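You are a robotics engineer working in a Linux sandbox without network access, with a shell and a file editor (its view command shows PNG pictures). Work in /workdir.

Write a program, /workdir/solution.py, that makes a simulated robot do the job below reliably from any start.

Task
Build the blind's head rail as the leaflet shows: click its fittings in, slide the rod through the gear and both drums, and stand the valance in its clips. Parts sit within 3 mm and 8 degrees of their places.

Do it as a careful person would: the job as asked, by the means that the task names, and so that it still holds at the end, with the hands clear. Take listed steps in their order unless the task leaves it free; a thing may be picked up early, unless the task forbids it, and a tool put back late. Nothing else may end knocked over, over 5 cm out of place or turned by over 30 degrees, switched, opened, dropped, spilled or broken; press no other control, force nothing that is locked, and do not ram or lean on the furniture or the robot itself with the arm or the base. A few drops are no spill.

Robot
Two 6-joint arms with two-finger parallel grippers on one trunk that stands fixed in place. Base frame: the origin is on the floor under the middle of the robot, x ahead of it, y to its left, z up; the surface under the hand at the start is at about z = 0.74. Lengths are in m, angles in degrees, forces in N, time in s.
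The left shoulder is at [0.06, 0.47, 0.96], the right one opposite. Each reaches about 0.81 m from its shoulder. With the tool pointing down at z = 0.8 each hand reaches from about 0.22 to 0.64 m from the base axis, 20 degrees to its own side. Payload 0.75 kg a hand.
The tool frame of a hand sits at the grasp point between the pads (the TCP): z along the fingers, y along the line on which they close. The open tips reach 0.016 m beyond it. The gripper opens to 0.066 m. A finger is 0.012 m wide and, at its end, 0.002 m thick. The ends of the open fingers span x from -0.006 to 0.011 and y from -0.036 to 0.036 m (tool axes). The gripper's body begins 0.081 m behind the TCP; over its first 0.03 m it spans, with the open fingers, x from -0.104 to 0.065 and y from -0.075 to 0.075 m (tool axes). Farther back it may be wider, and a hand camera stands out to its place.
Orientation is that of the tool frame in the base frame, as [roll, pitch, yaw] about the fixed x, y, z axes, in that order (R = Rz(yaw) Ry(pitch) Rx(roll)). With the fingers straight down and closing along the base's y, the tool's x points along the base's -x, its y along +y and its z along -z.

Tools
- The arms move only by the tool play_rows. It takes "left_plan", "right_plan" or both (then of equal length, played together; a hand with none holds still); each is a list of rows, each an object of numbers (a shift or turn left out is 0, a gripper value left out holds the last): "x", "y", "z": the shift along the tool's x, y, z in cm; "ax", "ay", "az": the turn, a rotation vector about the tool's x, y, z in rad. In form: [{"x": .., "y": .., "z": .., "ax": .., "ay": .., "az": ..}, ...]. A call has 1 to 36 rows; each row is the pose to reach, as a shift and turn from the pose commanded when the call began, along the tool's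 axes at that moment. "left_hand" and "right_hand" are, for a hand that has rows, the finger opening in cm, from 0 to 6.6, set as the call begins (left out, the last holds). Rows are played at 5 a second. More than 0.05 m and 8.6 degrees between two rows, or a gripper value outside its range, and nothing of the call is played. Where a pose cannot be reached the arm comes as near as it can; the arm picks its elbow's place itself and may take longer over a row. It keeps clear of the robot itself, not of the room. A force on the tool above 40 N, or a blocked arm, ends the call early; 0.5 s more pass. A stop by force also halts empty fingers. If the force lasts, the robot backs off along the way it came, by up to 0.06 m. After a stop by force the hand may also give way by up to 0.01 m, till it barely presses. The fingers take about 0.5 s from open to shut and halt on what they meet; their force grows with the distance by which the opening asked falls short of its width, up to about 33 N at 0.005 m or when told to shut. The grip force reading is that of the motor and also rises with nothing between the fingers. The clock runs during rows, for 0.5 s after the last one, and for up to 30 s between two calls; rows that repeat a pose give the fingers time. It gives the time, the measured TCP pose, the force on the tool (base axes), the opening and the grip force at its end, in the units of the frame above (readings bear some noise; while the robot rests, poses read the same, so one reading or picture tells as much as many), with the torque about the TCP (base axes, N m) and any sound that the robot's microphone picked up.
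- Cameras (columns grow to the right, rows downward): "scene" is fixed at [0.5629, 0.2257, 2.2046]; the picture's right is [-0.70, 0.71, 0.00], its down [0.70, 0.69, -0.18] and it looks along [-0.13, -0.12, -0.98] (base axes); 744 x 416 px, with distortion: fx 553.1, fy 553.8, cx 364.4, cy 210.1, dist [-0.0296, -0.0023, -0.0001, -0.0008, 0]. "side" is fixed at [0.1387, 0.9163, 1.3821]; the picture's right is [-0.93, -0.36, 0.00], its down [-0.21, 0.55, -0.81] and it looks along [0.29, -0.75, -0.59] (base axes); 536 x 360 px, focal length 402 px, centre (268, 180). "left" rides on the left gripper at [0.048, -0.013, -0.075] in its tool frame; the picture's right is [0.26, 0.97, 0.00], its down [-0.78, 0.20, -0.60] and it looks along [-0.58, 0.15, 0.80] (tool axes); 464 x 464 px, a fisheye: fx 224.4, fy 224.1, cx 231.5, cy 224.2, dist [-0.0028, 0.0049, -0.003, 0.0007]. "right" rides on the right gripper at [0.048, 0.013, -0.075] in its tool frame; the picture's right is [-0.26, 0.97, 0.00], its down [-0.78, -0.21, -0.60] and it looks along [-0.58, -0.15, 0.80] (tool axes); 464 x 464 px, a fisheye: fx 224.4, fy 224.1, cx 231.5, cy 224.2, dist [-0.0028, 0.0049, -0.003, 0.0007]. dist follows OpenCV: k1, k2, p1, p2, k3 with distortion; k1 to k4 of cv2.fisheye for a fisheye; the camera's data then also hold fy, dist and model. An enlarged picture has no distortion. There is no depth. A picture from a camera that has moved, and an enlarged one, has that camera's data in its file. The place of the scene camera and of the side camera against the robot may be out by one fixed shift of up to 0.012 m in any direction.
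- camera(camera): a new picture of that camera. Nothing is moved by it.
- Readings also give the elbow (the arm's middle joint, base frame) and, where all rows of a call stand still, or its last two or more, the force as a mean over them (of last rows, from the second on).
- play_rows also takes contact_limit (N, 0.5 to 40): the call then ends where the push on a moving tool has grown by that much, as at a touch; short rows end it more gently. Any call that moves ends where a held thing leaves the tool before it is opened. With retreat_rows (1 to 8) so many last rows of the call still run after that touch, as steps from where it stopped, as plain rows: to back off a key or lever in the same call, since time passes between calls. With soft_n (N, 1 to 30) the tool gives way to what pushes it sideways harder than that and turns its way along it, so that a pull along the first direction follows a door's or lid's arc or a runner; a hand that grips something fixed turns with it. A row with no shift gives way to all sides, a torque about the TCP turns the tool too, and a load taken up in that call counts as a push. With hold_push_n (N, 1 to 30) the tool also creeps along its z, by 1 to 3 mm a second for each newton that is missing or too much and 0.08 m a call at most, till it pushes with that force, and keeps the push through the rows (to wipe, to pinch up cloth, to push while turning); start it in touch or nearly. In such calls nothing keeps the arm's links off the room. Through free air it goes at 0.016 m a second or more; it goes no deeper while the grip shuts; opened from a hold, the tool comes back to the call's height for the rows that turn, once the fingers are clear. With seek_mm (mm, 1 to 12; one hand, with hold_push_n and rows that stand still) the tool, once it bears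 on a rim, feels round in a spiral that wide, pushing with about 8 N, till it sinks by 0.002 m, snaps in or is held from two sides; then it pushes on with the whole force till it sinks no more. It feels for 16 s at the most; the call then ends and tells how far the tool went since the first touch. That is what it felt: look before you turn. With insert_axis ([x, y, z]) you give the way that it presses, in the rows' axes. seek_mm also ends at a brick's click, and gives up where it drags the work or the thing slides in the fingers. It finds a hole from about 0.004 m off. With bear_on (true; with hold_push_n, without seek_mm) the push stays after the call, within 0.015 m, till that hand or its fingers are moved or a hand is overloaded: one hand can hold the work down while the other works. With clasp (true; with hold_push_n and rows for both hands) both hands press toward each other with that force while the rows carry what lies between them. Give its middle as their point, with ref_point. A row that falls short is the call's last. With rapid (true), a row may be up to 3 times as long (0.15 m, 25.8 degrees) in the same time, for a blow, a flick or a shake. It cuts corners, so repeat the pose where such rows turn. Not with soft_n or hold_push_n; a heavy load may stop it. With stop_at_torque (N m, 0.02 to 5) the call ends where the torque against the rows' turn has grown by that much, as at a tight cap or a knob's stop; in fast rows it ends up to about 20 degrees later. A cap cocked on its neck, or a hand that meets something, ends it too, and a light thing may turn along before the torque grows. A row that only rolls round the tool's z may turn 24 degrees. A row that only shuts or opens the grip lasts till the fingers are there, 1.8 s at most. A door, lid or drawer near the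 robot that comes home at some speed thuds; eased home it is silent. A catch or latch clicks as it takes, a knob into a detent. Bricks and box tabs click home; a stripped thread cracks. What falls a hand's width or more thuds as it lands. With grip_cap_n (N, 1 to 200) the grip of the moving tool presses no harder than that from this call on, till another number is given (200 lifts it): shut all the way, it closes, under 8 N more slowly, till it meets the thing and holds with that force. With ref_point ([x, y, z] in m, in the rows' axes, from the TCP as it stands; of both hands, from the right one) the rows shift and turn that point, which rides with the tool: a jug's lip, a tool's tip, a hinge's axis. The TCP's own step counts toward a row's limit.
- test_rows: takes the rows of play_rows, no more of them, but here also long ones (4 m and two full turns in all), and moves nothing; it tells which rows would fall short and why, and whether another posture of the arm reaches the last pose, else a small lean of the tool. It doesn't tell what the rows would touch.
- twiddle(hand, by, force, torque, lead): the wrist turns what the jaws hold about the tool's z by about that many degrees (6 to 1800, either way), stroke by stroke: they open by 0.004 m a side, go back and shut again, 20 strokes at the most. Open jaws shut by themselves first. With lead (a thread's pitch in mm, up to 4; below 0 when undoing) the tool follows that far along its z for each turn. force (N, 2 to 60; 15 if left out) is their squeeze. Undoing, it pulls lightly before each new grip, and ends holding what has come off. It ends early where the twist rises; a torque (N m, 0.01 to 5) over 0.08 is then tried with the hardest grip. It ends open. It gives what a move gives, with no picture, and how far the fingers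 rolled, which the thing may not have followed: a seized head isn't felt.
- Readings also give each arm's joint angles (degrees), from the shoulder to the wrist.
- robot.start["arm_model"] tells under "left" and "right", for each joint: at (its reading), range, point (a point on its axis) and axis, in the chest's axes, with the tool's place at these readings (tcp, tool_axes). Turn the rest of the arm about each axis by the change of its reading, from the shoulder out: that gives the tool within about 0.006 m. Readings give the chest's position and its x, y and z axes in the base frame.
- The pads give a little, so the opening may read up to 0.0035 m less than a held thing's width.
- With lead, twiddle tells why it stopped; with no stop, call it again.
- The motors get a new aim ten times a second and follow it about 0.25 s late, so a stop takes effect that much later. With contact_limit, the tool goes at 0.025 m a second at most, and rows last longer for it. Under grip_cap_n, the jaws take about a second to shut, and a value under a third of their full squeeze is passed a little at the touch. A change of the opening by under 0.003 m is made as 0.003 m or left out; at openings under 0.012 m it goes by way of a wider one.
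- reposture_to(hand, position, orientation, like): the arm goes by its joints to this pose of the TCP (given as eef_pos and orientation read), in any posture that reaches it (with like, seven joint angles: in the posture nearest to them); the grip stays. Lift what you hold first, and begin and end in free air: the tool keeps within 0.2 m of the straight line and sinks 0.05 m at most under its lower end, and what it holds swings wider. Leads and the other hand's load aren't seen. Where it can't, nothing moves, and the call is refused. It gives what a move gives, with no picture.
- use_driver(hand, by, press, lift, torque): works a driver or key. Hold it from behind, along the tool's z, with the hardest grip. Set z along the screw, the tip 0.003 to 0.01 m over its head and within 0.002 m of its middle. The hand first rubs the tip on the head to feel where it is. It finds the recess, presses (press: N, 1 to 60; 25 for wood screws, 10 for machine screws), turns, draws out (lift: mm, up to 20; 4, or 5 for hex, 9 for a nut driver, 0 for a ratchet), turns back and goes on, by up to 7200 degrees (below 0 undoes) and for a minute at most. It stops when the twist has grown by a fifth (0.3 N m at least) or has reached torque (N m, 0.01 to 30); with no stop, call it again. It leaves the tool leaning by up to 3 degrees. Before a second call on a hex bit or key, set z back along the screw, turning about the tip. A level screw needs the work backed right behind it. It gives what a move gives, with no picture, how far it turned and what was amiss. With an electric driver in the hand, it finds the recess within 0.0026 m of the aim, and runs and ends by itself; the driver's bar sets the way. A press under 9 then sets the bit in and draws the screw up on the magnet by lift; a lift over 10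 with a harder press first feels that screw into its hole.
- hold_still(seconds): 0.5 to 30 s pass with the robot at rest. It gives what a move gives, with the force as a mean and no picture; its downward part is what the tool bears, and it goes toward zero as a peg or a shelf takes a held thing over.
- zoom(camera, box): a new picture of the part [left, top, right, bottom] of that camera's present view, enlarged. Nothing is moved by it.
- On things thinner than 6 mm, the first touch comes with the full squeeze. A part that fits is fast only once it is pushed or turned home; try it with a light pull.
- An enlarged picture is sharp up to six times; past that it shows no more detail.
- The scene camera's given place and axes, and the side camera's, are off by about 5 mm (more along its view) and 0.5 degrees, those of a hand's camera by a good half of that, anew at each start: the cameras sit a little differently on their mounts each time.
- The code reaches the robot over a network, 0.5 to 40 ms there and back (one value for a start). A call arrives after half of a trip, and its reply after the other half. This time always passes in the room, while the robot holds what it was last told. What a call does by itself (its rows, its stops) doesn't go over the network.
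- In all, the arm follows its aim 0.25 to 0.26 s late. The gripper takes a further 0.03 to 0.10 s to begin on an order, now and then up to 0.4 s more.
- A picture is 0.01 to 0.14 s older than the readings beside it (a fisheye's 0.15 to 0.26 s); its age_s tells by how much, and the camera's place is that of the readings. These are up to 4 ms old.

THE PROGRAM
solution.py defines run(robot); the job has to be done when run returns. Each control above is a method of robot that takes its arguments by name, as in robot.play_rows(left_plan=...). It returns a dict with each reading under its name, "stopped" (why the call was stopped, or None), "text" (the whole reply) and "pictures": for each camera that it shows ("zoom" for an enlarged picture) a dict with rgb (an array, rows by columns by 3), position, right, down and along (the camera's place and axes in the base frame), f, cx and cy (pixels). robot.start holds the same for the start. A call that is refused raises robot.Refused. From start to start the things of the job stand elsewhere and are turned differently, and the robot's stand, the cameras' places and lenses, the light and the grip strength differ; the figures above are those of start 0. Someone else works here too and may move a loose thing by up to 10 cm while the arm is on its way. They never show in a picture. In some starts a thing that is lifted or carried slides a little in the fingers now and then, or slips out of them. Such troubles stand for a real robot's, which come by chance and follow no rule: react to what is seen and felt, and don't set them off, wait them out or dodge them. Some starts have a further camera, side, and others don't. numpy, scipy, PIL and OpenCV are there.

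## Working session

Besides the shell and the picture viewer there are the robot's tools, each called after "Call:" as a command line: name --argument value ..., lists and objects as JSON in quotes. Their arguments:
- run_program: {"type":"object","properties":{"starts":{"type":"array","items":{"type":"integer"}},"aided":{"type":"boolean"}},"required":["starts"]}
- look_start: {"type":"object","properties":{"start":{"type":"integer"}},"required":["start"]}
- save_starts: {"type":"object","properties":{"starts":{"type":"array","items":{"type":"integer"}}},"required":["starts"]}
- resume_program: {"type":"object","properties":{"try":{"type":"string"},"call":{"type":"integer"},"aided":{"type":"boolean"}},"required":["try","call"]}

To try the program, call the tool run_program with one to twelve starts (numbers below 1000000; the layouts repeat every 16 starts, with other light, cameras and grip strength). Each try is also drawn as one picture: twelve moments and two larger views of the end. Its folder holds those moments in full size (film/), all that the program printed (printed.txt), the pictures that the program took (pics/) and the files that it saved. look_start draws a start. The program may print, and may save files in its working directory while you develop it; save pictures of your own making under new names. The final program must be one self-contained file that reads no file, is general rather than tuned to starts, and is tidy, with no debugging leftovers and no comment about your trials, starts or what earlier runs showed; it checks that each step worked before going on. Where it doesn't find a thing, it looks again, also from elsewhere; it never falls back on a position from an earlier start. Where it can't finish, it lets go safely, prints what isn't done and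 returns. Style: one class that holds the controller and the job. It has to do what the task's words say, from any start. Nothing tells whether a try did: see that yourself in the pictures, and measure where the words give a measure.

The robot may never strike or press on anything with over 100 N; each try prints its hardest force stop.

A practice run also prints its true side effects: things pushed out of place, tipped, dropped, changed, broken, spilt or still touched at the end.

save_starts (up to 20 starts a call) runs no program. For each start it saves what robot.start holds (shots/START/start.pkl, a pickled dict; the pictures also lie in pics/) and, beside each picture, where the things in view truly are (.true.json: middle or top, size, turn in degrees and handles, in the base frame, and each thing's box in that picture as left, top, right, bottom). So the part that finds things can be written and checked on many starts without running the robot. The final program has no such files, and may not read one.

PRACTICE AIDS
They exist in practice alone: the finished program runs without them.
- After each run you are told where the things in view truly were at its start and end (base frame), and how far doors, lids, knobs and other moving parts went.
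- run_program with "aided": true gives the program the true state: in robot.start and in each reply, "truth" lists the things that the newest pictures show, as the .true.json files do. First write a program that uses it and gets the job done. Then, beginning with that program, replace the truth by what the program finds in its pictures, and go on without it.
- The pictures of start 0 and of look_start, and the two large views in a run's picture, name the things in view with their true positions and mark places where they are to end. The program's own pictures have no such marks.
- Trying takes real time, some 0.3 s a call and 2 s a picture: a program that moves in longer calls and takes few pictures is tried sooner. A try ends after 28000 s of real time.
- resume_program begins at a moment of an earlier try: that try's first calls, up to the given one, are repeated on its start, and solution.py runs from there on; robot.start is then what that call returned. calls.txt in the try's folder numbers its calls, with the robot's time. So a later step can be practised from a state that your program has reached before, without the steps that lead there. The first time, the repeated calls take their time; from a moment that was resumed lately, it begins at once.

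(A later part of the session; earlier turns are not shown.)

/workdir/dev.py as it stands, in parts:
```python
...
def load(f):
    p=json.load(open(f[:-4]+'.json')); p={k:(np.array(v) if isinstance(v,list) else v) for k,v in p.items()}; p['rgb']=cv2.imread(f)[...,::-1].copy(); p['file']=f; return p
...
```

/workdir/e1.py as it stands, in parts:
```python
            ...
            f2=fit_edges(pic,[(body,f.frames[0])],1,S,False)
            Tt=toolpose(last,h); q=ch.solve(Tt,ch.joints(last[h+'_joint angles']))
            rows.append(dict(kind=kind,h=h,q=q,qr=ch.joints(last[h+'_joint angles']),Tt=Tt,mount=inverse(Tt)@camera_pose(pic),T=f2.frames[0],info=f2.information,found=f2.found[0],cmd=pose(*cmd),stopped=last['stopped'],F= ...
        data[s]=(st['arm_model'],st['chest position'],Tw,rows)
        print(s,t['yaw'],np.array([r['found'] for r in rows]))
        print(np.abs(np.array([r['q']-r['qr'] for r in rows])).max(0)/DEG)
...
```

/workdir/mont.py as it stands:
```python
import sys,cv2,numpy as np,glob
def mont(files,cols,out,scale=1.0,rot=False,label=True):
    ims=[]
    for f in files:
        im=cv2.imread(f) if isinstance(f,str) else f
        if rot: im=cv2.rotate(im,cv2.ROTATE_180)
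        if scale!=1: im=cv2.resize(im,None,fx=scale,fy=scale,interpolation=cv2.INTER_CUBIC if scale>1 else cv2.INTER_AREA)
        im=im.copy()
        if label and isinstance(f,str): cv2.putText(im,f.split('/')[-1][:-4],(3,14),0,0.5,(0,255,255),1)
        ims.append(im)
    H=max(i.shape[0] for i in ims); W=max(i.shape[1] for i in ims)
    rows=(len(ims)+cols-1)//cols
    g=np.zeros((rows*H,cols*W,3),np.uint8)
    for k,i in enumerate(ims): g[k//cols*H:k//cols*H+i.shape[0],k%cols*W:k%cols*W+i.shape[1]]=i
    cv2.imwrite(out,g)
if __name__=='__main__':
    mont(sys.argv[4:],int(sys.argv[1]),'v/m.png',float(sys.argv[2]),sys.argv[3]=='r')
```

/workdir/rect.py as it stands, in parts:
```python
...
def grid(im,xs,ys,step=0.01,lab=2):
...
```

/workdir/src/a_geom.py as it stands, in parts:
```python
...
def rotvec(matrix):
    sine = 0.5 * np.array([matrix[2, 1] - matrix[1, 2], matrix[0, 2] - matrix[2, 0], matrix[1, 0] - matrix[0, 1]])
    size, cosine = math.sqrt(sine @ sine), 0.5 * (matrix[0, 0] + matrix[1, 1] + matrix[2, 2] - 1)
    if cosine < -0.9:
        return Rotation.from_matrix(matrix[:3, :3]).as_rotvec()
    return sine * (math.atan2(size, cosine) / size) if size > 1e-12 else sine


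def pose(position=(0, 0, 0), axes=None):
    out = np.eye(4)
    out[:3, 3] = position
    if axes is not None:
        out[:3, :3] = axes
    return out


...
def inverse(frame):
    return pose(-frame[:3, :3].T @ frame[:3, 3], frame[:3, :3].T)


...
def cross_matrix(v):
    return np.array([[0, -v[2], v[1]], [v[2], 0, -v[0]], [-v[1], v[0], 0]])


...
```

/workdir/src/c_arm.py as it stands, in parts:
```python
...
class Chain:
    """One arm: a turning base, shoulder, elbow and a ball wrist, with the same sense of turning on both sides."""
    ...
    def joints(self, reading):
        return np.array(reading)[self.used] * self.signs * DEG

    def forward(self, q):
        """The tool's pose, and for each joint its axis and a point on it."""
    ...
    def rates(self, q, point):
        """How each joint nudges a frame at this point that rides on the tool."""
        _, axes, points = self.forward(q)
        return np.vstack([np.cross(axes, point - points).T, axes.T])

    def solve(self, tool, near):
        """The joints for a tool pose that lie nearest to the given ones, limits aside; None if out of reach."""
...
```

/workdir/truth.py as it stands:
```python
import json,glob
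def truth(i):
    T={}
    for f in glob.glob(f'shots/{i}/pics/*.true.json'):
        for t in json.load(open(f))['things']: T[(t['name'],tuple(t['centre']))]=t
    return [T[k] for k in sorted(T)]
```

```bash
cd /workdir && python3 - <<'EOF'
import re
s=open('e1.py').read()
s=s.replace("q=ch.solve(Tt,ch.joints(last[h+'_joint angles']))","q=ch.joints(last[h+'_joint angles']); W=np.array([1/0.05e-3]*3+[1/(0.04*DEG)]*3); J=ch.rates(q,Tt[:3,3])*W[:,None]; q=q+np.linalg.solve(J.T@J+np.eye(6)/(0.04*DEG)**2,J.T@(W*gap(Tt,ch.forward(q)[0])))")
s=s.replace("print(s,t['yaw'],np.array([r['found'] for r in rows]))","print(s,t['yaw'],ch.hand,ch.upper,ch.fore,ch.kink/DEG,ch.shoulder)")
open('e1.py','w').write(s)
EOF
python3 e1.py
cat > e2.py <<'EOF'
from dev import *
data=pickle.load(open('kin.pkl','rb'))
for s,(model,chest,Tw,rows) in data.items():
    for h in ('left','right'):
        ch=Chain(model[h],chest)
        R=[r for r in rows if r['h']==h]
        d=np.array([gap(r['Tt'],ch.forward(r['qr'])[0]) for r in R]); loc=np.array([r['Tt'][:3,:3].T@x[:3] for r,x in zip(R,d)])
        print(s,h,'fk err',d[:,:3].mean(0)/MM,d[:,:3].std(0)/MM,'tool',loc.mean(0)/MM,d[:,3:].std(0)/DEG, ch.hand)
s=1; model,chest,Tw,rows=data[s]
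for r in rows[:46]:
    ch=Chain(model[r['h']],chest); qc=ch.solve(r['cmd'],r['q'])
    Ttrue=Tw@inverse(r['T'])@inverse(r['mount']); qt=ch.solve(Ttrue,r['q'])
    print(r['kind'],'%.2f'%r['found'],np.round(r['q']/DEG).astype(int),'read-cmd',(r['q']-qc)/DEG if qc is not None else None,'true-read',(qt-r['q'])/DEG if qt is not None else None)
EOF
python3 e2.py
```

```text
1 -90.0 0.19974215879478222 0.30584865538367173 0.3000081498892988 11.220886380823165 [ 0.06 -0.47  0.96]
[0.06 0.09 0.07 0.05 0.08 0.06]
3 -90.0 0.19974336034021253 0.30591838780955943 0.3000023499907959 11.229341251884945 [ 0.06 -0.47  0.96]
[0.08 0.09 0.08 0.05 0.08 0.06]
9 -90.0 0.19974999374217764 0.30580611504677274 0.3000400806559017 11.219474935865927 [ 0.06 -0.47  0.96]
[0.07 0.07 0.09 0.08 0.07 0.07]
20 -90.0 0.1997424591818174 0.30588079377430677 0.300051278950782 11.225023656575866 [ 0.06 -0.47  0.96]
[0.08 0.09 0.1  0.11 0.09 0.08]
1 left fk err [0.03 0.04 0.07] [0.25 0.24 0.31] tool [-0.07 -0.01 -0.03] [0.06 0.05 0.06] 0.1997549749067592
1 right fk err [ 0.11 -0.05  0.12] [0.31 0.25 0.35] tool [-0.17  0.05 -0.09] [0.06 0.05 0.06] 0.19974215879478222
3 left fk err [ 0.09  0.25 -0.02] [0.26 0.2  0.35] tool [-0.05 -0.13 -0.05] [0.05 0.05 0.05] 0.1997425593107288
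3 right fk err [0.05 0.2  0.03] [0.25 0.25 0.25] tool [-0.03  0.1   0.04] [0.05 0.04 0.05] 0.19974336034021253
9 left fk err [0.13 0.08 0.12] [0.22 0.27 0.28] tool [-0.14 -0.1  -0.08] [0.06 0.05 0.05] 0.19974891739381218
9 right fk err [0.13 0.01 0.21] [0.22 0.22 0.36] tool [-0.06 -0.07 -0.22] [0.06 0.06 0.04] 0.19974999374217764
20 left fk err [-0.02 -0.29  0.07] [0.21 0.27 0.31] tool [-0.09 -0.06 -0.02] [0.06 0.06 0.05] 0.19965535304619306
20 right fk err [ 0.07 -0.28  0.2 ] [0.32 0.25 0.35] tool [ 0.02 -0.18 -0.24] [0.05 0.05 0.06] 0.1997424591818174
far 0.47 [ -65   29   99   51   56 -123] read-cmd [ 0.06 -0.21  0.8   0.18 -0.16 -0.29] true-read [ 1.2  -1.   -1.39 -4.87 -1.3   6.  ]
far 0.62 [ -61   16  122   57   49 -113] read-cmd [-0.09  0.88 -0.15  0.24 -0.43 -0.66] true-read [-0.23 -0.89  0.26 -1.19 -1.43  1.56]
far 0.44 [ -37    1  143  146    5 -147] read-cmd [ -7.22   0.52  -1.15 -91.74  -3.51  79.51] true-read [  0.87  -0.68  -3.51  35.91  -9.36 -37.09]
far 0.60 [ -44   19  107   24   58 -115] read-cmd [-0.9   1.68 -3.12 -1.19  4.65 -7.08] true-read [-0.74 -1.11  1.62  0.57 -2.   -1.01]
far 0.57 [  4  14 123 -52  56 119] read-cmd [-0.44 -5.76  9.59 -6.15 -6.92 -1.63] true-read [-0.8   1.4  -2.24  2.03  0.46 -3.54]
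far 0.51 [ -63   19  116 -116  -36   88] read-cmd [-0.26  4.22 -7.57 -7.78 -7.36  2.34] true-read [-0.14 -3.16  4.06  3.96  1.47 -3.36]
near 0.50 [ -63   19  116 -116  -36   87] read-cmd [-0.19  4.21 -7.6  -8.17 -7.42  2.5 ] true-read [-0.89 -2.83  3.52  3.77  0.58 -3.71]
near 0.53 [ -63   19  117 -116  -36   86] read-cmd [-0.36  5.34 -8.25 -7.89 -7.48  1.82] true-read [-0.18 -0.39 -0.36 -1.52 -1.4   1.8 ]
near 0.53 [ -63   19  118 -115  -36   85] read-cmd [-0.62  5.42 -8.09 -7.97 -7.35  1.88] true-read [-0.2  -0.48 -0.37 -1.7  -1.43  1.97]
near 0.54 [ -63   19  118 -114  -36   85] read-cmd [-0.62  5.14 -8.22 -8.45 -7.39  2.35] true-read [-0.21 -0.51 -0.31 -1.73 -1.4   1.97]
near 0.53 [ -62   19  118 -114  -35   85] read-cmd [-1.04  5.31 -8.01 -8.33 -7.37  1.68] true-read [-0.2  -0.48 -0.42 -1.87 -1.45  2.13]
near 0.53 [ -62   19  119 -113  -35   84] read-cmd [-1.06  5.08 -7.94 -8.7  -7.28  2.44] true-read [-0.15 -0.61 -0.19 -1.63 -1.24  1.92]
far 0.71 [ -50   44   61 -175  -70   64] read-cmd [ 1.21  4.62 -8.23  2.47 -4.46 -7.4 ] true-read [-0.5  -0.64  0.99  0.31 -1.09 -0.52]
far 0.62 [ -44   21  103 -161  -42  129] read-cmd [ -0.63   3.11  -4.01   2.95  -3.96 -10.7 ] true-read [-0.43 -0.69  0.83  0.68 -1.09 -0.56]
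far 0.44 [ -40   21  101 -175  -47  166] read-cmd [ -6.46 -10.25  16.72  12.38  26.17 -65.14] true-read [-0.34 -0.77  1.02  0.68 -0.54 -1.18]
far 0.61 [ -44   33   81 -161  -59   30] read-cmd [ -2.1    0.79  -0.92  19.37   5.28 -64.85] true-read [-0.85 -1.29  2.25  1.15 -0.23 -1.68]
far 0.29 [ -45   19  108 -158  -48  169] read-cmd [-12.7   -4.1   10.12  21.94  10.58 -82.12] true-read [-1.57  2.38 -4.39  0.13 -6.72 -2.1 ]
near 0.27 [ -46   18  109 -158  -48  169] read-cmd [-13.5   -3.47   9.67  22.13  10.53 -82.49] true-read [-0.12  0.43 -1.7  -1.24 -3.22  0.4 ]
near 0.30 [ -46   17  110 -158  -48  169] read-cmd [-14.04  -3.39   9.69  22.15  10.79 -82.95] true-read [-0.96  1.06 -1.74  0.48 -3.36 -1.25]
near 0.31 [ -46   17  110 -158  -48  168] read-cmd [-13.68  -3.64   9.74  22.14  10.49 -82.55] true-read [-0.21  0.01 -0.13  0.   -1.46  0.16]
near 0.32 [ -46   17  110 -158  -48  168] read-cmd [-13.79  -3.62  10.25  22.06  10.53 -82.64] true-read [-0.83  0.31 -0.79  0.55 -2.48 -0.83]
near 0.33 [ -46   17  109 -158  -49  169] read-cmd [-13.5   -3.93  10.35  21.95  10.41 -82.16] true-read [-0.82  0.38 -0.8   0.56 -2.45 -0.85]
near 0.27 [ -46   17  109 -158  -48  169] read-cmd [-14.01  -3.89  10.15  21.94  10.58 -82.67] true-read [-0.65  1.87 -3.28 -0.53 -4.95 -0.57]
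far 0.62 [ -40   52   40 -166  -79  143] read-cmd [  6.89   1.19  -7.37  14.86   3.23 -48.24] true-read [-1.15 -2.75  5.27  1.66  2.03 -0.76]
far 0.62 [ -37   28   89 -175  -65  134] read-cmd [ -5.32 -10.65  16.12   0.34  23.32 -57.48] true-read [  2.77   5.25 -10.57  -5.14 -13.29   5.67]
far 0.57 [ -37   25   94 -175  -60  123] read-cmd [-23.69  -0.09  -2.55  22.26  10.85   1.8 ] true-read [-0.45 -0.82  0.98  0.41 -1.   -0.06]
far 0.43 [ -62   29   99 -171  -36   60] read-cmd [-23.44  -0.16  12.14  28.65  16.52  -2.08] true-read [ 1.08 -0.49 -1.72 -5.57 -4.66  5.29]
far 0.46 [ -67   51   65 -145  -83   44] read-cmd [-24.93  -6.7   26.66  26.03  21.56  -5.5 ] true-read [-0.39 -0.14 -0.62 -0.77 -2.38  1.03]
far 0.48 [ -73   38   89 -144  -55   20] read-cmd [-23.39   0.05  20.16  32.58  16.18  -8.78] true-read [-0.27  0.85 -1.05  0.42 -3.08 -0.27]
near 0.48 [ -73   38   90 -143  -54   20] read-cmd [-22.6   -0.09  20.03  32.7   16.31  -8.12] true-read [-0.99  0.11  0.4   1.03 -1.26 -1.59]
near 0.46 [ -73   38   90 -143  -54   20] read-cmd [-22.95  -0.1   19.51  32.81  16.06  -8.44] true-read [-1.06  0.48 -0.38  0.84 -1.75 -1.45]
near 0.47 [ -73   37   90 -143  -53   20] read-cmd [-23.05   0.09  18.59  33.16  15.88  -8.59] true-read [-1.06  0.42 -0.24  0.79 -1.61 -1.45]
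near 0.46 [ -73   37   91 -143  -52   19] read-cmd [-23.31   0.26  18.02  33.36  16.21  -9.2 ] true-read [-1.1   0.5  -0.4   0.74 -1.85 -1.45]
near 0.44 [ -73   37   91 -143  -52   19] read-cmd [-23.16  -0.02  18.52  33.36  16.42  -9.07] true-read [-0.7  -0.33 -0.11 -0.71 -1.65  0.33]
near 0.47 [ -73   37   91 -143  -52   19] read-cmd [-22.97   0.12  18.7   33.38  16.72  -9.11] true-read [-1.09  0.58 -0.52  0.76 -1.84 -1.48]
far 0.38 [ -70   37   95 -142  -44   61] read-cmd [-22.96   2.67  15.32  34.82  14.76 -10.98] true-read [-0.57  0.44  0.07  2.03  0.18 -0.68]
far 0.46 [ -40   19  108 -175  -33   87] read-cmd [-25.84   2.99  -4.49  30.97  11.4   -5.06] true-read [-0.68 -0.83  1.49  1.79 -0.41 -1.55]
far 0.49 [ -50   39   73 -166  -78  115] read-cmd [-28.63   0.82  -0.91  27.99   8.2   -1.73] true-read [ 1.17  0.91 -2.62 -2.16 -4.16  3.03]
far 0.44 [ -51   34   85 -167  -67  123] read-cmd [-27.61   2.78  -0.34  29.14   9.72  -3.35] true-read [ 0.73  1.32 -3.4  -1.95 -5.37  2.54]
far 0.42 [ -72   35  104 -124  -30  110] read-cmd [-14.58   2.42  12.48  21.63  -9.5  -15.84] true-read [-0.42 -0.33 -0.37 -0.36 -1.75 -0.78]
far 0.51 [ -59   26  115 -159  -15  174] read-cmd [ -31.12   -1.34   13.49   75.48   26.55 -102.24] true-read [ 0.34 -1.4  -1.02 -8.52 -4.51  7.65]
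near 0.51 [ -59   26  115 -160  -15  175] read-cmd [ -31.     -1.62   14.11   74.33   26.71 -100.89] true-read [ 0.31 -1.48 -0.97 -9.52 -4.63  8.48]
near 0.49 [ -59   25  115 -161  -16  176] read-cmd [-31.09  -1.65  14.86  72.32  26.54 -98.62] true-read [-0.93  0.32 -0.78  2.11 -2.   -2.74]
near 0.52 [ -59   25  114 -161  -17  176] read-cmd [-30.63  -2.25  15.15  72.41  26.35 -97.84] true-read [-0.18 -0.6  -2.62 -8.31 -5.76  6.6 ]
near 0.51 [ -59   25  114 -160  -16  176] read-cmd [-30.37  -3.05  15.59  73.    26.64 -98.2 ] true-read [-0.9   0.25 -1.86 -1.48 -3.63  0.26]
near 0.55 [ -59   25  114 -160  -16  176] read-cmd [-30.23  -2.59  15.38  72.8   26.55 -97.92] true-read [-0.08 -0.63 -2.6  -8.74 -5.8   7.19]
```

```bash
cd /workdir && cat > e3.py <<'EOF'
from dev import *
from scipy.optimize import minimize
data=pickle.load(open('kin.pkl','rb'))
def grav(ch,q):
    T,ax,pt=ch.forward(q); g=-9.81*Z
    el,wr=pt[2],pt[3]
    ms=[(1,0.79,ch.shoulder+0.67*(el-ch.shoulder)),(2,0.32,el+0.35*(wr-el)),(3,0.41,el+0.84*(wr-el)),(4,0.115,wr+0.047*T[:3,2]),(5,0.6,wr+0.115*T[:3,2]-0.008*T[:3,0])]
    return np.array([sum(ax[j]@np.cross(p-pt[j],m*g) for k,m,p in ms if k>=j) for j in range(6)])
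def adj(T,point):
    # world nudge of a frame at `point` -> nudge of T
    A=np.eye(6); A[:3,3:]=-cross_matrix(T[:3,3]-point); return A
def rot6(R): return np.kron(np.eye(2),R)
obs={}
for s,(model,chest,Tw,rows) in data.items():
    O=[]
    for i,r in enumerate(rows):
        if r['found']<0.4 or r['stopped']: continue
        ch=Chain(model[r['h']],chest); q=r['q']; Tt=r['Tt']; C=Tt@r['mount']
        pred=inverse(C)@Tw; z=gap(r['T'],pred)
        Rc=rot6(C[:3,:3].T)
        Jq=-Rc@ch.rates(q,Tw[:3,3]); Jm=-Rc@adj(Tw,C[:3,3])@rot6(Tt[:3,:3])
        # linearise about the measured pose for the rotation lever
        Tm=C@r['T']; mid=pose((Tw[:3,3]+Tm[:3,3])/2)
        Jq=-Rc@ch.rates(q,mid[:3,3]); Jm=-Rc@adj(mid,C[:3,3])@rot6(Tt[:3,:3])
        prev=rows[i-1]['q'] if i and rows[i-1]['h']==r['h'] else q
        O.append(dict(h=r['h'],kind=r['kind'],z=z,Jq=Jq,Jm=Jm,Jr=Rc,cov=np.linalg.inv(r['info']+np.eye(6)*1e-3),tau=grav(ch,q),q=q,dq=q-prev))
    obs[s]=O
def solve(O,p,full=False,feat=('tau','sgn')):
    sig=p['sig']; n=6+2*30
    pr=np.concatenate([[1*MM,1*MM,0.3*MM,0.02*DEG,0.02*DEG,0.5*DEG]]+[np.concatenate([p['off'],[2*MM]*3,[0.4*DEG]*3,p['tau'],p['sgn'],p['dir']])]*2)
    w=np.ones(len(O))
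    for it in range(4):
        H=np.diag(1/pr**2); g=np.zeros(n); L=0; st=[]
        for o,wi in zip(O,w):
            J=np.zeros((6,n)); J[:,:6]=o['Jr']; k=6+30*(o['h']=='right')
            J[:,k:k+30]=np.hstack([o['Jq'],o['Jm'],o['Jq']*o['tau'],o['Jq']*np.tanh(o['tau']/0.05),o['Jq']*np.tanh(o['dq']/(1*DEG))])
            S=(o['cov']*p['k']+o['Jq']@np.diag(sig**2)@o['Jq'].T)/wi; W=np.linalg.inv(S)
            H+=J.T@W@J; g+=J.T@W@o['z']; L+=o['z']@W@o['z']+np.linalg.slogdet(S)[1]; st.append((J,W))
        x=np.linalg.solve(H,g); L+=-g@x+np.linalg.slogdet(H)[1]+2*np.log(pr).sum()
        m=np.array([(o['z']-J@x)@W@(o['z']-J@x)/wi for o,(J,W),wi in zip(O,st,w)])
        L+=(4*(w-np.log(w))).sum()
        w=10/(4+m)
    return (x,np.sqrt(np.diag(np.linalg.inv(H))),m) if full else L
base=dict(sig=np.ones(6)*0.1*DEG,off=np.ones(6)*1.5*DEG,tau=np.array([1e-6,0.3,0.5,1,1,1])*DEG,sgn=np.array([1e-6,1e-6,1e-6,.5,.5,.5])*DEG,dir=np.ones(6)*0.2*DEG,k=1.0)
if __name__=='__main__':
    tot=lambda p:sum(solve(O,p) for O in obs.values())
    for sg in (0.01,0.03,0.1,0.2,0.4):
        print(sg,[round(tot({**base,'sig':np.ones(6)*sg*DEG,'k':k})) for k in (0.3,1,3)])
    for k in ('tau','sgn','dir'): print('without',k,round(tot({**base,k:np.ones(6)*1e-9})),round(tot(base)))
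    for s,O in obs.items():
        x,sd,m=solve(O,base,True); print('start',s,'rail',x[:3]/MM,x[3:6]/DEG,'median chi2',np.median(m))
        for k,h in ((6,'left'),(36,'right')):
            print(' ',h,'off',x[k:k+6]/DEG,'±',sd[k:k+6]/DEG,'mount',x[k+6:k+9]/MM,x[k+9:k+12]/DEG)
            print('       tau',x[k+12:k+18]/DEG,'±',sd[k+12:k+18]/DEG,'sgn',x[k+21:k+24]/DEG,'dir',x[k+24:k+30]/DEG)
EOF
python3 e3.py
```

```text
0.01 [-12602, -13295, -13674]
0.03 [-12681, -13391, -13752]
0.1 [-12174, -13017, -13471]
0.2 [-11682, -12484, -13002]
0.4 [-11240, -11816, -12291]
without tau -13027 -13017
without sgn -13026 -13017
without dir -13108 -13017
start 1 rail [ 0.8   0.41 -0.32] [-0.   -0.02 -0.56] median chi2 19.23107163330645
  left off [-0.4  -0.    0.13  0.05 -1.27  0.3 ] ± [0.08 0.3  0.54 0.16 0.05 0.41] mount [-1.96  3.2  -2.21] [ 0.34  0.18 -0.07]
       tau [ 0.    0.02 -0.06  0.19 -0.68  0.02] ± [0.   0.04 0.18 0.47 0.55 1.  ] sgn [-0.22  0.23  0.07] dir [-0.04 -0.08 -0.08 -0.02 -0.03 -0.02]
  right off [ 1.24 -0.21 -0.18 -2.81 -0.93  1.37] ± [0.07 0.48 0.9  0.1  0.15 0.4 ] mount [1.73 2.1  2.16] [-0.07  0.88  0.04]
       tau [ 0.   -0.05  0.16  0.89  0.13  0.01] ± [0.   0.05 0.27 0.46 0.66 1.  ] sgn [ 0.   -0.05  0.05] dir [ 0.02  0.01 -0.06  0.04 -0.03 -0.02]
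start 3 rail [-2.19  0.02 -0.16] [ 0.   -0.01  0.81] median chi2 8.184344264495689
  left off [-0.27 -2.22  1.32  1.95 -0.17  1.03] ± [0.12 0.61 0.8  0.23 0.1  0.46] mount [12.44  2.23 -1.64] [-1.16 -0.82 -0.12]
       tau [ 0.    0.28 -0.45  2.27  2.83  0.03] ± [0.   0.09 0.28 0.86 0.66 1.  ] sgn [0.67 0.73 0.09] dir [ 0.02 -0.13 -0.15 -0.12 -0.01 -0.15]
  right off [ 2.68 -0.05  0.01 -6.47 -1.27 -0.33] ± [0.09 0.82 0.92 0.08 0.18 0.41] mount [-2.21 -0.29  1.7 ] [-0.1   0.2  -0.03]
       tau [ 0.    0.04 -0.05 -0.11 -0.26  0.02] ± [0.   0.1  0.28 0.56 0.68 1.  ] sgn [-0.05 -0.    0.09] dir [ 0.01 -0.06 -0.1  -0.01 -0.1  -0.02]
start 9 rail [-2.63  3.44 -0.49] [-0.03 -0.02  0.04] median chi2 13.564275556182892
  left off [-0.44 -0.31  0.24  1.85  0.48 -0.19] ± [0.08 0.24 0.41 0.04 0.07 0.39] mount [ 3.82  0.6  -3.51] [-0.3   0.32 -0.07]
       tau [ 0.    0.    0.05  0.57 -0.49  0.07] ± [0.   0.03 0.14 0.26 0.45 1.  ] sgn [-0.03  0.1   0.36] dir [ 0.02 -0.02 -0.03  0.02  0.01 -0.05]
  right off [-0.46 -0.66 -0.76  1.42  3.32 -1.96] ± [0.1  0.75 1.02 0.18 0.28 0.4 ] mount [-0.74  0.12  2.84] [ 0.65 -0.53 -0.15]
       tau [ 0.    0.06 -0.08  0.24 -0.48  0.31] ± [0.   0.08 0.32 0.67 0.91 1.  ] sgn [ 0.09 -0.05  1.52] dir [-0.04  0.03 -0.05 -0.11  0.13 -0.11]
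start 20 rail [-1.68 -1.37 -0.25] [-0.01 -0.02 -0.39] median chi2 9.69871919139788
  left off [-0.4   1.16 -1.15  0.74  1.76 -1.89] ± [0.09 0.27 0.6  0.05 0.08 0.39] mount [-1.72 -0.15 -1.54] [ 0.22 -0.07 -0.11]
       tau [ 0.   -0.08  0.03 -0.32 -0.48 -0.02] ± [0.   0.02 0.19 0.39 0.26 1.  ] sgn [ 0.05  0.14 -0.11] dir [-0.04  0.03  0.06 -0.02  0.07 -0.01]
  right off [ 0.73  0.37 -0.01 -1.85  1.86 -4.76] ± [0.1  0.71 0.95 0.19 0.51 0.43] mount [-4.15  1.44 -0.49] [-0.98  1.38 -0.42]
       tau [ 0.    0.05 -0.33 -0.9  -1.31  0.03] ± [0.   0.09 0.3  0.71 0.7  1.  ] sgn [-0.08  0.18  0.15] dir [ 0.09  0.09 -0.    0.   -0.1   0.01]
```

```bash
cd /workdir && cat > mk.py <<'EOF'
import sys,glob
# usage: mk.py script.py  -> solution.py = src/[a-y]_*.py + script
out=''.join(open(f).read() for f in sorted(glob.glob('/workdir/src/[a-y]_*.py')))
for f in sys.argv[1:]: out+='\n\n'+open(f).read()
open('/workdir/solution.py','w').write(out)
EOF
cat > x1.py <<'EOF'
import pickle
DOWN=np.diag([-1.,1,-1])
def slim(r): return {k:v for k,v in r.items() if k not in('pictures','truth')}
def toolpose(r,h): return pose(r[h+'_eef_pos'],Rotation.from_euler('xyz',r[h+'_orientation'],degrees=True).as_matrix())
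def row(c,T):
    d=inverse(c)@T; r=rotvec(d[:3,:3]); return dict(x=100*d[0,3],y=100*d[1,3],z=100*d[2,3],ax=r[0],ay=r[1],az=r[2])
def run(robot):
    log=[]; st=robot.start; h='left'
    ch=Chain(st['arm_model'][h],st['chest position'])
    S=Record(cmd=toolpose(st,h))
    def rec(tag,r): log.append((tag,S.cmd.copy(),slim(r))); return r
    def go(tag,Ts,**kw):
        r=robot.play_rows(left_plan=[row(S.cmd,T) for T in Ts],**kw); S.cmd=Ts[-1]; return rec(tag,r)
    print(robot.test_rows(left_plan=[dict(x=0.0)])['text'])
    print(robot.test_rows(left_plan=[dict(x=-90.0)])['text'])
    go('start',[S.cmd])
    T=pose([0.33,0.3,0.9],DOWN)
    r=robot.reposture_to(hand=h,position=list(T[:3,3]),orientation=[180,0,180]); S.cmd=T; rec('repo',r); print(r['text'][:600])
    for k in range(4): rec('still',robot.hold_still(seconds=1))
    q0=ch.solve(T,ch.joints(r['left_joint angles']))
    for j in range(6):
        q=q0.copy()
        for d in [1]*6+[-1]*12+[1]*6:
            q[j]+=d*0.25*DEG
            go(('step',j),[ch.forward(q)[0]]*2)
    for k in range(3):
        for sgn in (1,-1):
            go('big',[pose(S.cmd[:3,3]+sgn*np.eye(3)[k]*0.03*i,DOWN) for i in (1,2)])
            for i in range(3): rec('still',robot.hold_still(seconds=0.5))
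    pickle.dump((slim(st),log),open('log.pkl','wb'))
EOF
python3 mk.py x1.py
```

```text
(no output)
```

Call:
run_program --starts '[0,1,3]'

```text
start 0: the program ran to its end; ended at 165 s after 176 calls; force stops 0; side effects: none; picture: runs/012_start0/film.png
truly, at the start (base frame, m): head rail middle [0.52, 0.11, 0.761], turned -90.0 degrees; ladder drum middle [0.374, -0.014, 0.753], turned 166.0 degrees; ladder drum middle [0.318, 0.22, 0.753], turned -87.0 degrees; tilt rod middle [0.59, 0.122, 0.759], turned -87.0 degrees; valance middle [0.633, 0.124, 0.772], turned -87.0 degrees; tilt gear middle [0.423, 0.43, 0.753], turned -68.0 degrees; cord lock middle [0.546, -0.302, 0.756], turned -121.0 degrees; drum cradle middle [0.508, 0.479, 0.757], turned 2.0 degrees; drum cover middle [0.388, -0.107, 0.75], turned -49.0 degrees; end plate middle [0.493, -0.199, 0.745], turned 130.0 degrees; drum cradle middle [0.412, 0.539, 0.757], turned -33.0 degrees; drum cover middle [0.406, -0.225, 0.75], turned 82.0 degrees; end plate middle [0.307, -0.063, 0.745], turned 61.0 degrees; valance clip middle [0.43, 0.279, 0.751], turned 1.0 degrees; valance clip middle [0.448, 0.006, 0.748], turned -170.0 degrees; valance clip middle [0.315, 0.088, 0.748], turned -75.0 degrees
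truly, at the end (base frame, m): head rail middle [0.52, 0.11, 0.761], turned -90.0 degrees; ladder drum middle [0.374, -0.014, 0.753], turned 166.0 degrees; ladder drum middle [0.318, 0.22, 0.753], turned -87.0 degrees; tilt rod middle [0.59, 0.122, 0.759], turned -87.0 degrees; valance middle [0.633, 0.124, 0.772], turned -87.0 degrees; tilt gear middle [0.423, 0.43, 0.753], turned -68.0 degrees; cord lock middle [0.546, -0.302, 0.756], turned -121.0 degrees; drum cradle middle [0.508, 0.479, 0.757], turned 2.0 degrees; drum cover middle [0.388, -0.107, 0.75], turned -49.0 degrees; end plate middle [0.493, -0.199, 0.745], turned 130.0 degrees; drum cradle middle [0.412, 0.539, 0.757], turned -33.0 degrees; drum cover middle [0.406, -0.225, 0.75], turned 82.0 degrees; end plate middle [0.307, -0.063, 0.745], turned 61.0 degrees; valance clip middle [0.43, 0.279, 0.751], turned 1.0 degrees; valance clip middle [0.448, 0.006, 0.748], turned -170.0 degrees; valance clip middle [0.315, 0.088, 0.748], turned -75.0 degrees
every row is in reach
left hand would fall short: row 1 (row 1: the arm is stretched; short by 0.77 m and 0.0 degrees; no clear posture reaches the last pose from here)
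time: 2.6
left_eef_pos: [0.3278, 0.2999, 0.8931]
left_orientation: [179.3, -1.1, -179.9]
left_contact_force: [4.9, -3.4, -0.1]
left_wrist_torque: [0.02, 0.01, 0.08]
left_grip_width: 0.066
left_finger_force: 0.0
left_joint angles: [32.4, 2.2, 0.0, 121.1, 0.0, 58.1, 32.5]
left_elbow: [0.12, 0.432, 1.2569]
right_eef_pos: [0.3321, -0.1206, 1.0531]
right_orientation: [-179.2, -0.7, -179.6]
right_contact_force: [2.2, 4.0, 3.0]
right_wrist_torque: [-0.03, 0.08, 0.01]
right_grip_width: 0.066
right_finger_force: 0.1
right_joint angles: [52.0, 17.7, 0.0, 67.5, 0.1, 95.9, 51.7]
right_elbow: [0.1511, -0.3

start 1: the program ran to its end; ended at 164 s after 176 calls; force stops 0; side effects: none; picture: runs/012_start1/film.png
truly, at the start (base frame, m): head rail middle [0.432, 0.08, 0.761], turned -90.0 degrees; ladder drum middle [0.267, 0.5, 0.753], turned 69.0 degrees; ladder drum middle [0.345, -0.011, 0.753], turned 161.0 degrees; tilt rod middle [0.493, 0.119, 0.759], turned -90.0 degrees; valance middle [0.536, 0.119, 0.772], turned -90.0 degrees; tilt gear middle [0.341, 0.539, 0.753], turned 69.0 degrees; cord lock middle [0.265, -0.087, 0.756], turned -141.0 degrees; drum cradle middle [0.539, 0.409, 0.757], turned -53.0 degrees; drum cover middle [0.368, -0.186, 0.75], turned -90.0 degrees; end plate middle [0.277, -0.297, 0.745], turned 101.0 degrees; drum cradle middle [0.222, 0.652, 0.757], turned 105.0 degrees; drum cover middle [0.433, -0.207, 0.75], turned 106.0 degrees; end plate middle [0.583, -0.188, 0.745], turned 9.0 degrees; valance clip middle [0.21, 0.101, 0.748], turned -105.0 degrees; valance clip middle [0.568, -0.074, 0.748], turned 16.0 degrees; valance clip middle [0.243, 0.36, 0.748], turned 126.0 degrees
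truly, at the end (base frame, m): head rail middle [0.432, 0.08, 0.761], turned -90.0 degrees; ladder drum middle [0.267, 0.5, 0.753], turned 69.0 degrees; ladder drum middle [0.345, -0.011, 0.753], turned 161.0 degrees; tilt rod middle [0.493, 0.119, 0.759], turned -90.0 degrees; valance middle [0.536, 0.119, 0.772], turned -90.0 degrees; tilt gear middle [0.341, 0.539, 0.753], turned 69.0 degrees; cord lock middle [0.265, -0.087, 0.756], turned -141.0 degrees; drum cradle middle [0.539, 0.409, 0.757], turned -53.0 degrees; drum cover middle [0.368, -0.186, 0.75], turned -90.0 degrees; end plate middle [0.277, -0.297, 0.745], turned 101.0 degrees; drum cradle middle [0.222, 0.652, 0.757], turned 105.0 degrees; drum cover middle [0.433, -0.207, 0.75], turned 106.0 degrees; end plate middle [0.583, -0.188, 0.745], turned 9.0 degrees; valance clip middle [0.21, 0.101, 0.748], turned -105.0 degrees; valance clip middle [0.568, -0.074, 0.748], turned 16.0 degrees; valance clip middle [0.243, 0.36, 0.748], turned 126.0 degrees
every row is in reach
left hand would fall short: row 1 (row 1: the arm is stretched; short by 0.722 m and 0.0 degrees; no clear posture reaches the last pose from here)
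time: 2.3
left_eef_pos: [0.3285, 0.2991, 0.8933]
left_orientation: [179.4, -1.1, 179.9]
left_contact_force: [5.6, -3.9, -1.2]
left_wrist_torque: [0.01, 0.06, 0.07]
left_grip_width: 0.0659
left_finger_force: 0.1
left_joint angles: [32.4, 2.3, 0.0, 120.9, 0.1, 58.1, 32.3]
left_elbow: [0.1199, 0.432, 1.257]
right_eef_pos: [0.3145, -0.1606, 1.0302]
right_orientation: [-179.1, -0.9, -179.7]
right_contact_force: [1.1, 0.4, 0.5]
right_wrist_torque: [-0.04, 0.12, 0.04]
right_grip_width: 0.0659
right_finger_force: 0.1
right_joint angles: [50.5, 9.0, 0.0, 84.3, 0.1, 88.1, 50.2]
right_elbow: [0.1271, -0.

start 3: the program ran to its end; ended at 168 s after 176 calls; force stops 0; side effects: none; picture: runs/012_start3/film.png
truly, at the start (base frame, m): head rail middle [0.42, 0.06, 0.761], turned -90.0 degrees; ladder drum middle [0.214, 0.336, 0.753], turned 1.0 degrees; ladder drum middle [0.228, 0.199, 0.753], turned -100.0 degrees; tilt rod middle [0.478, 0.06, 0.759], turned -90.0 degrees; valance middle [0.521, 0.061, 0.772], turned -90.0 degrees; tilt gear middle [0.523, 0.439, 0.753], turned -3.0 degrees; cord lock middle [0.328, -0.071, 0.756], turned -21.0 degrees; drum cradle middle [0.404, 0.565, 0.757], turned 120.0 degrees; drum cover middle [0.407, -0.23, 0.75], turned -102.0 degrees; end plate middle [0.583, -0.171, 0.745], turned 156.0 degrees; drum cradle middle [0.282, 0.356, 0.757], turned -151.0 degrees; drum cover middle [0.208, -0.12, 0.75], turned 170.0 degrees; end plate middle [0.263, -0.229, 0.745], turned -150.0 degrees; valance clip middle [0.245, 0.057, 0.753], turned -163.0 degrees; valance clip middle [0.33, -0.148, 0.748], turned 40.0 degrees; valance clip middle [0.348, 0.158, 0.748], turned -57.0 degrees
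truly, at the end (base frame, m): head rail middle [0.42, 0.06, 0.761], turned -90.0 degrees; ladder drum middle [0.214, 0.336, 0.753], turned 1.0 degrees; ladder drum middle [0.228, 0.199, 0.753], turned -100.0 degrees; tilt rod middle [0.478, 0.06, 0.759], turned -90.0 degrees; valance middle [0.521, 0.061, 0.772], turned -90.0 degrees; tilt gear middle [0.523, 0.439, 0.753], turned -3.0 degrees; cord lock middle [0.328, -0.071, 0.756], turned -21.0 degrees; drum cradle middle [0.404, 0.565, 0.757], turned 120.0 degrees; drum cover middle [0.407, -0.23, 0.75], turned -102.0 degrees; end plate middle [0.583, -0.171, 0.745], turned 156.0 degrees; drum cradle middle [0.282, 0.356, 0.757], turned -151.0 degrees; drum cover middle [0.208, -0.12, 0.75], turned 170.0 degrees; end plate middle [0.263, -0.229, 0.745], turned -150.0 degrees; valance clip middle [0.245, 0.057, 0.753], turned -163.0 degrees; valance clip middle [0.33, -0.148, 0.748], turned 40.0 degrees; valance clip middle [0.348, 0.158, 0.748], turned -57.0 degrees
every row is in reach
left hand would fall short: row 1 (row 1: the arm is stretched; short by 0.76 m and 0.0 degrees; no clear posture reaches the last pose from here)
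time: 2.4
left_eef_pos: [0.327, 0.2998, 0.8932]
left_orientation: [179.4, -1.1, 179.9]
left_contact_force: [5.7, -3.9, -0.6]
left_wrist_torque: [0.05, 0.05, 0.06]
left_grip_width: 0.066
left_finger_force: 0.0
left_joint angles: [32.4, 2.1, 0.0, 121.2, 0.2, 58.0, 32.2]
left_elbow: [0.1201, 0.4322, 1.2579]
right_eef_pos: [0.3638, -0.2037, 0.9903]
right_orientation: [-179.3, -1.0, -179.9]
right_contact_force: [-0.7, -1.2, -0.3]
right_wrist_torque: [0.04, -0.05, 0.01]
right_grip_width: 0.066
right_finger_force: 0.1
right_joint angles: [41.2, 10.5, 0.0, 89.9, 0.2, 80.9, 41.0]
right_elbow: [0.145, -
```

```bash
cd /workdir && cat > e4.py <<'EOF'
from dev import *
from e1 import toolpose
def readq(ch,r,h):
    Tt=toolpose(r,h); q=ch.joints(r[h+'_joint angles']); W=np.array([1/0.05e-3]*3+[1/(0.04*DEG)]*3); J=ch.rates(q,Tt[:3,3])*W[:,None]
    return q+np.linalg.solve(J.T@J+np.eye(6)/(0.04*DEG)**2,J.T@(W*gap(Tt,ch.forward(q)[0])))
if __name__=='__main__':
  import matplotlib; matplotlib.use('Agg'); import matplotlib.pyplot as plt
  fig,ax=plt.subplots(3,6,figsize=(20,10))
  for s in (0,1,3):
    st,log=pickle.load(open(f'runs/012_start{s}/log.pkl','rb')); ch=Chain(st['arm_model']['left'],st['chest position'])
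    Q=np.array([readq(ch,r,'left') for _,_,r in log]); C=np.array([ch.solve(c,q) for (_,c,_),q in zip(log,Q)])
    tau=np.array([ch.rates(q,np.array(r['left_eef_pos'])).T@np.r_[r.get('left_mean force',r['left_contact_force']),r['left_wrist_torque']] for (_,_,r),q in zip(log,Q)])
    for j in range(6):
        I=[i for i,l in enumerate(log) if l[0]==('step',j)]
        ax[0,j].plot((C[I,j]-C[I[-1],j])/DEG,(Q[I,j]-C[I[-1],j])/DEG,'.-'); ax[0,j].grid(True)
        ax[1,j].plot((C[:,j]-Q[:,j])/DEG,tau[:,j],'.'); ax[2,j].plot((C[:,j]-Q[:,j])/DEG,'.-')
    if s==0:
        for i,(t,c,r) in enumerate(log):
            if t[0]!='step': print(t,r['time'],(C[i]-Q[i])/DEG,gap(toolpose(r,'left'),c)[:3]/MM,tau[i])
  plt.tight_layout(); plt.savefig('v/m.png',dpi=80)
EOF
python3 e4.py
```

```text
Traceback (most recent call last):
  File "/workdir/e4.py", line 7, in <module>
    import matplotlib; matplotlib.use('Agg'); import matplotlib.pyplot as plt
    ^^^^^^^^^^^^^^^^^
ModuleNotFoundError: No module named 'matplotlib'
```

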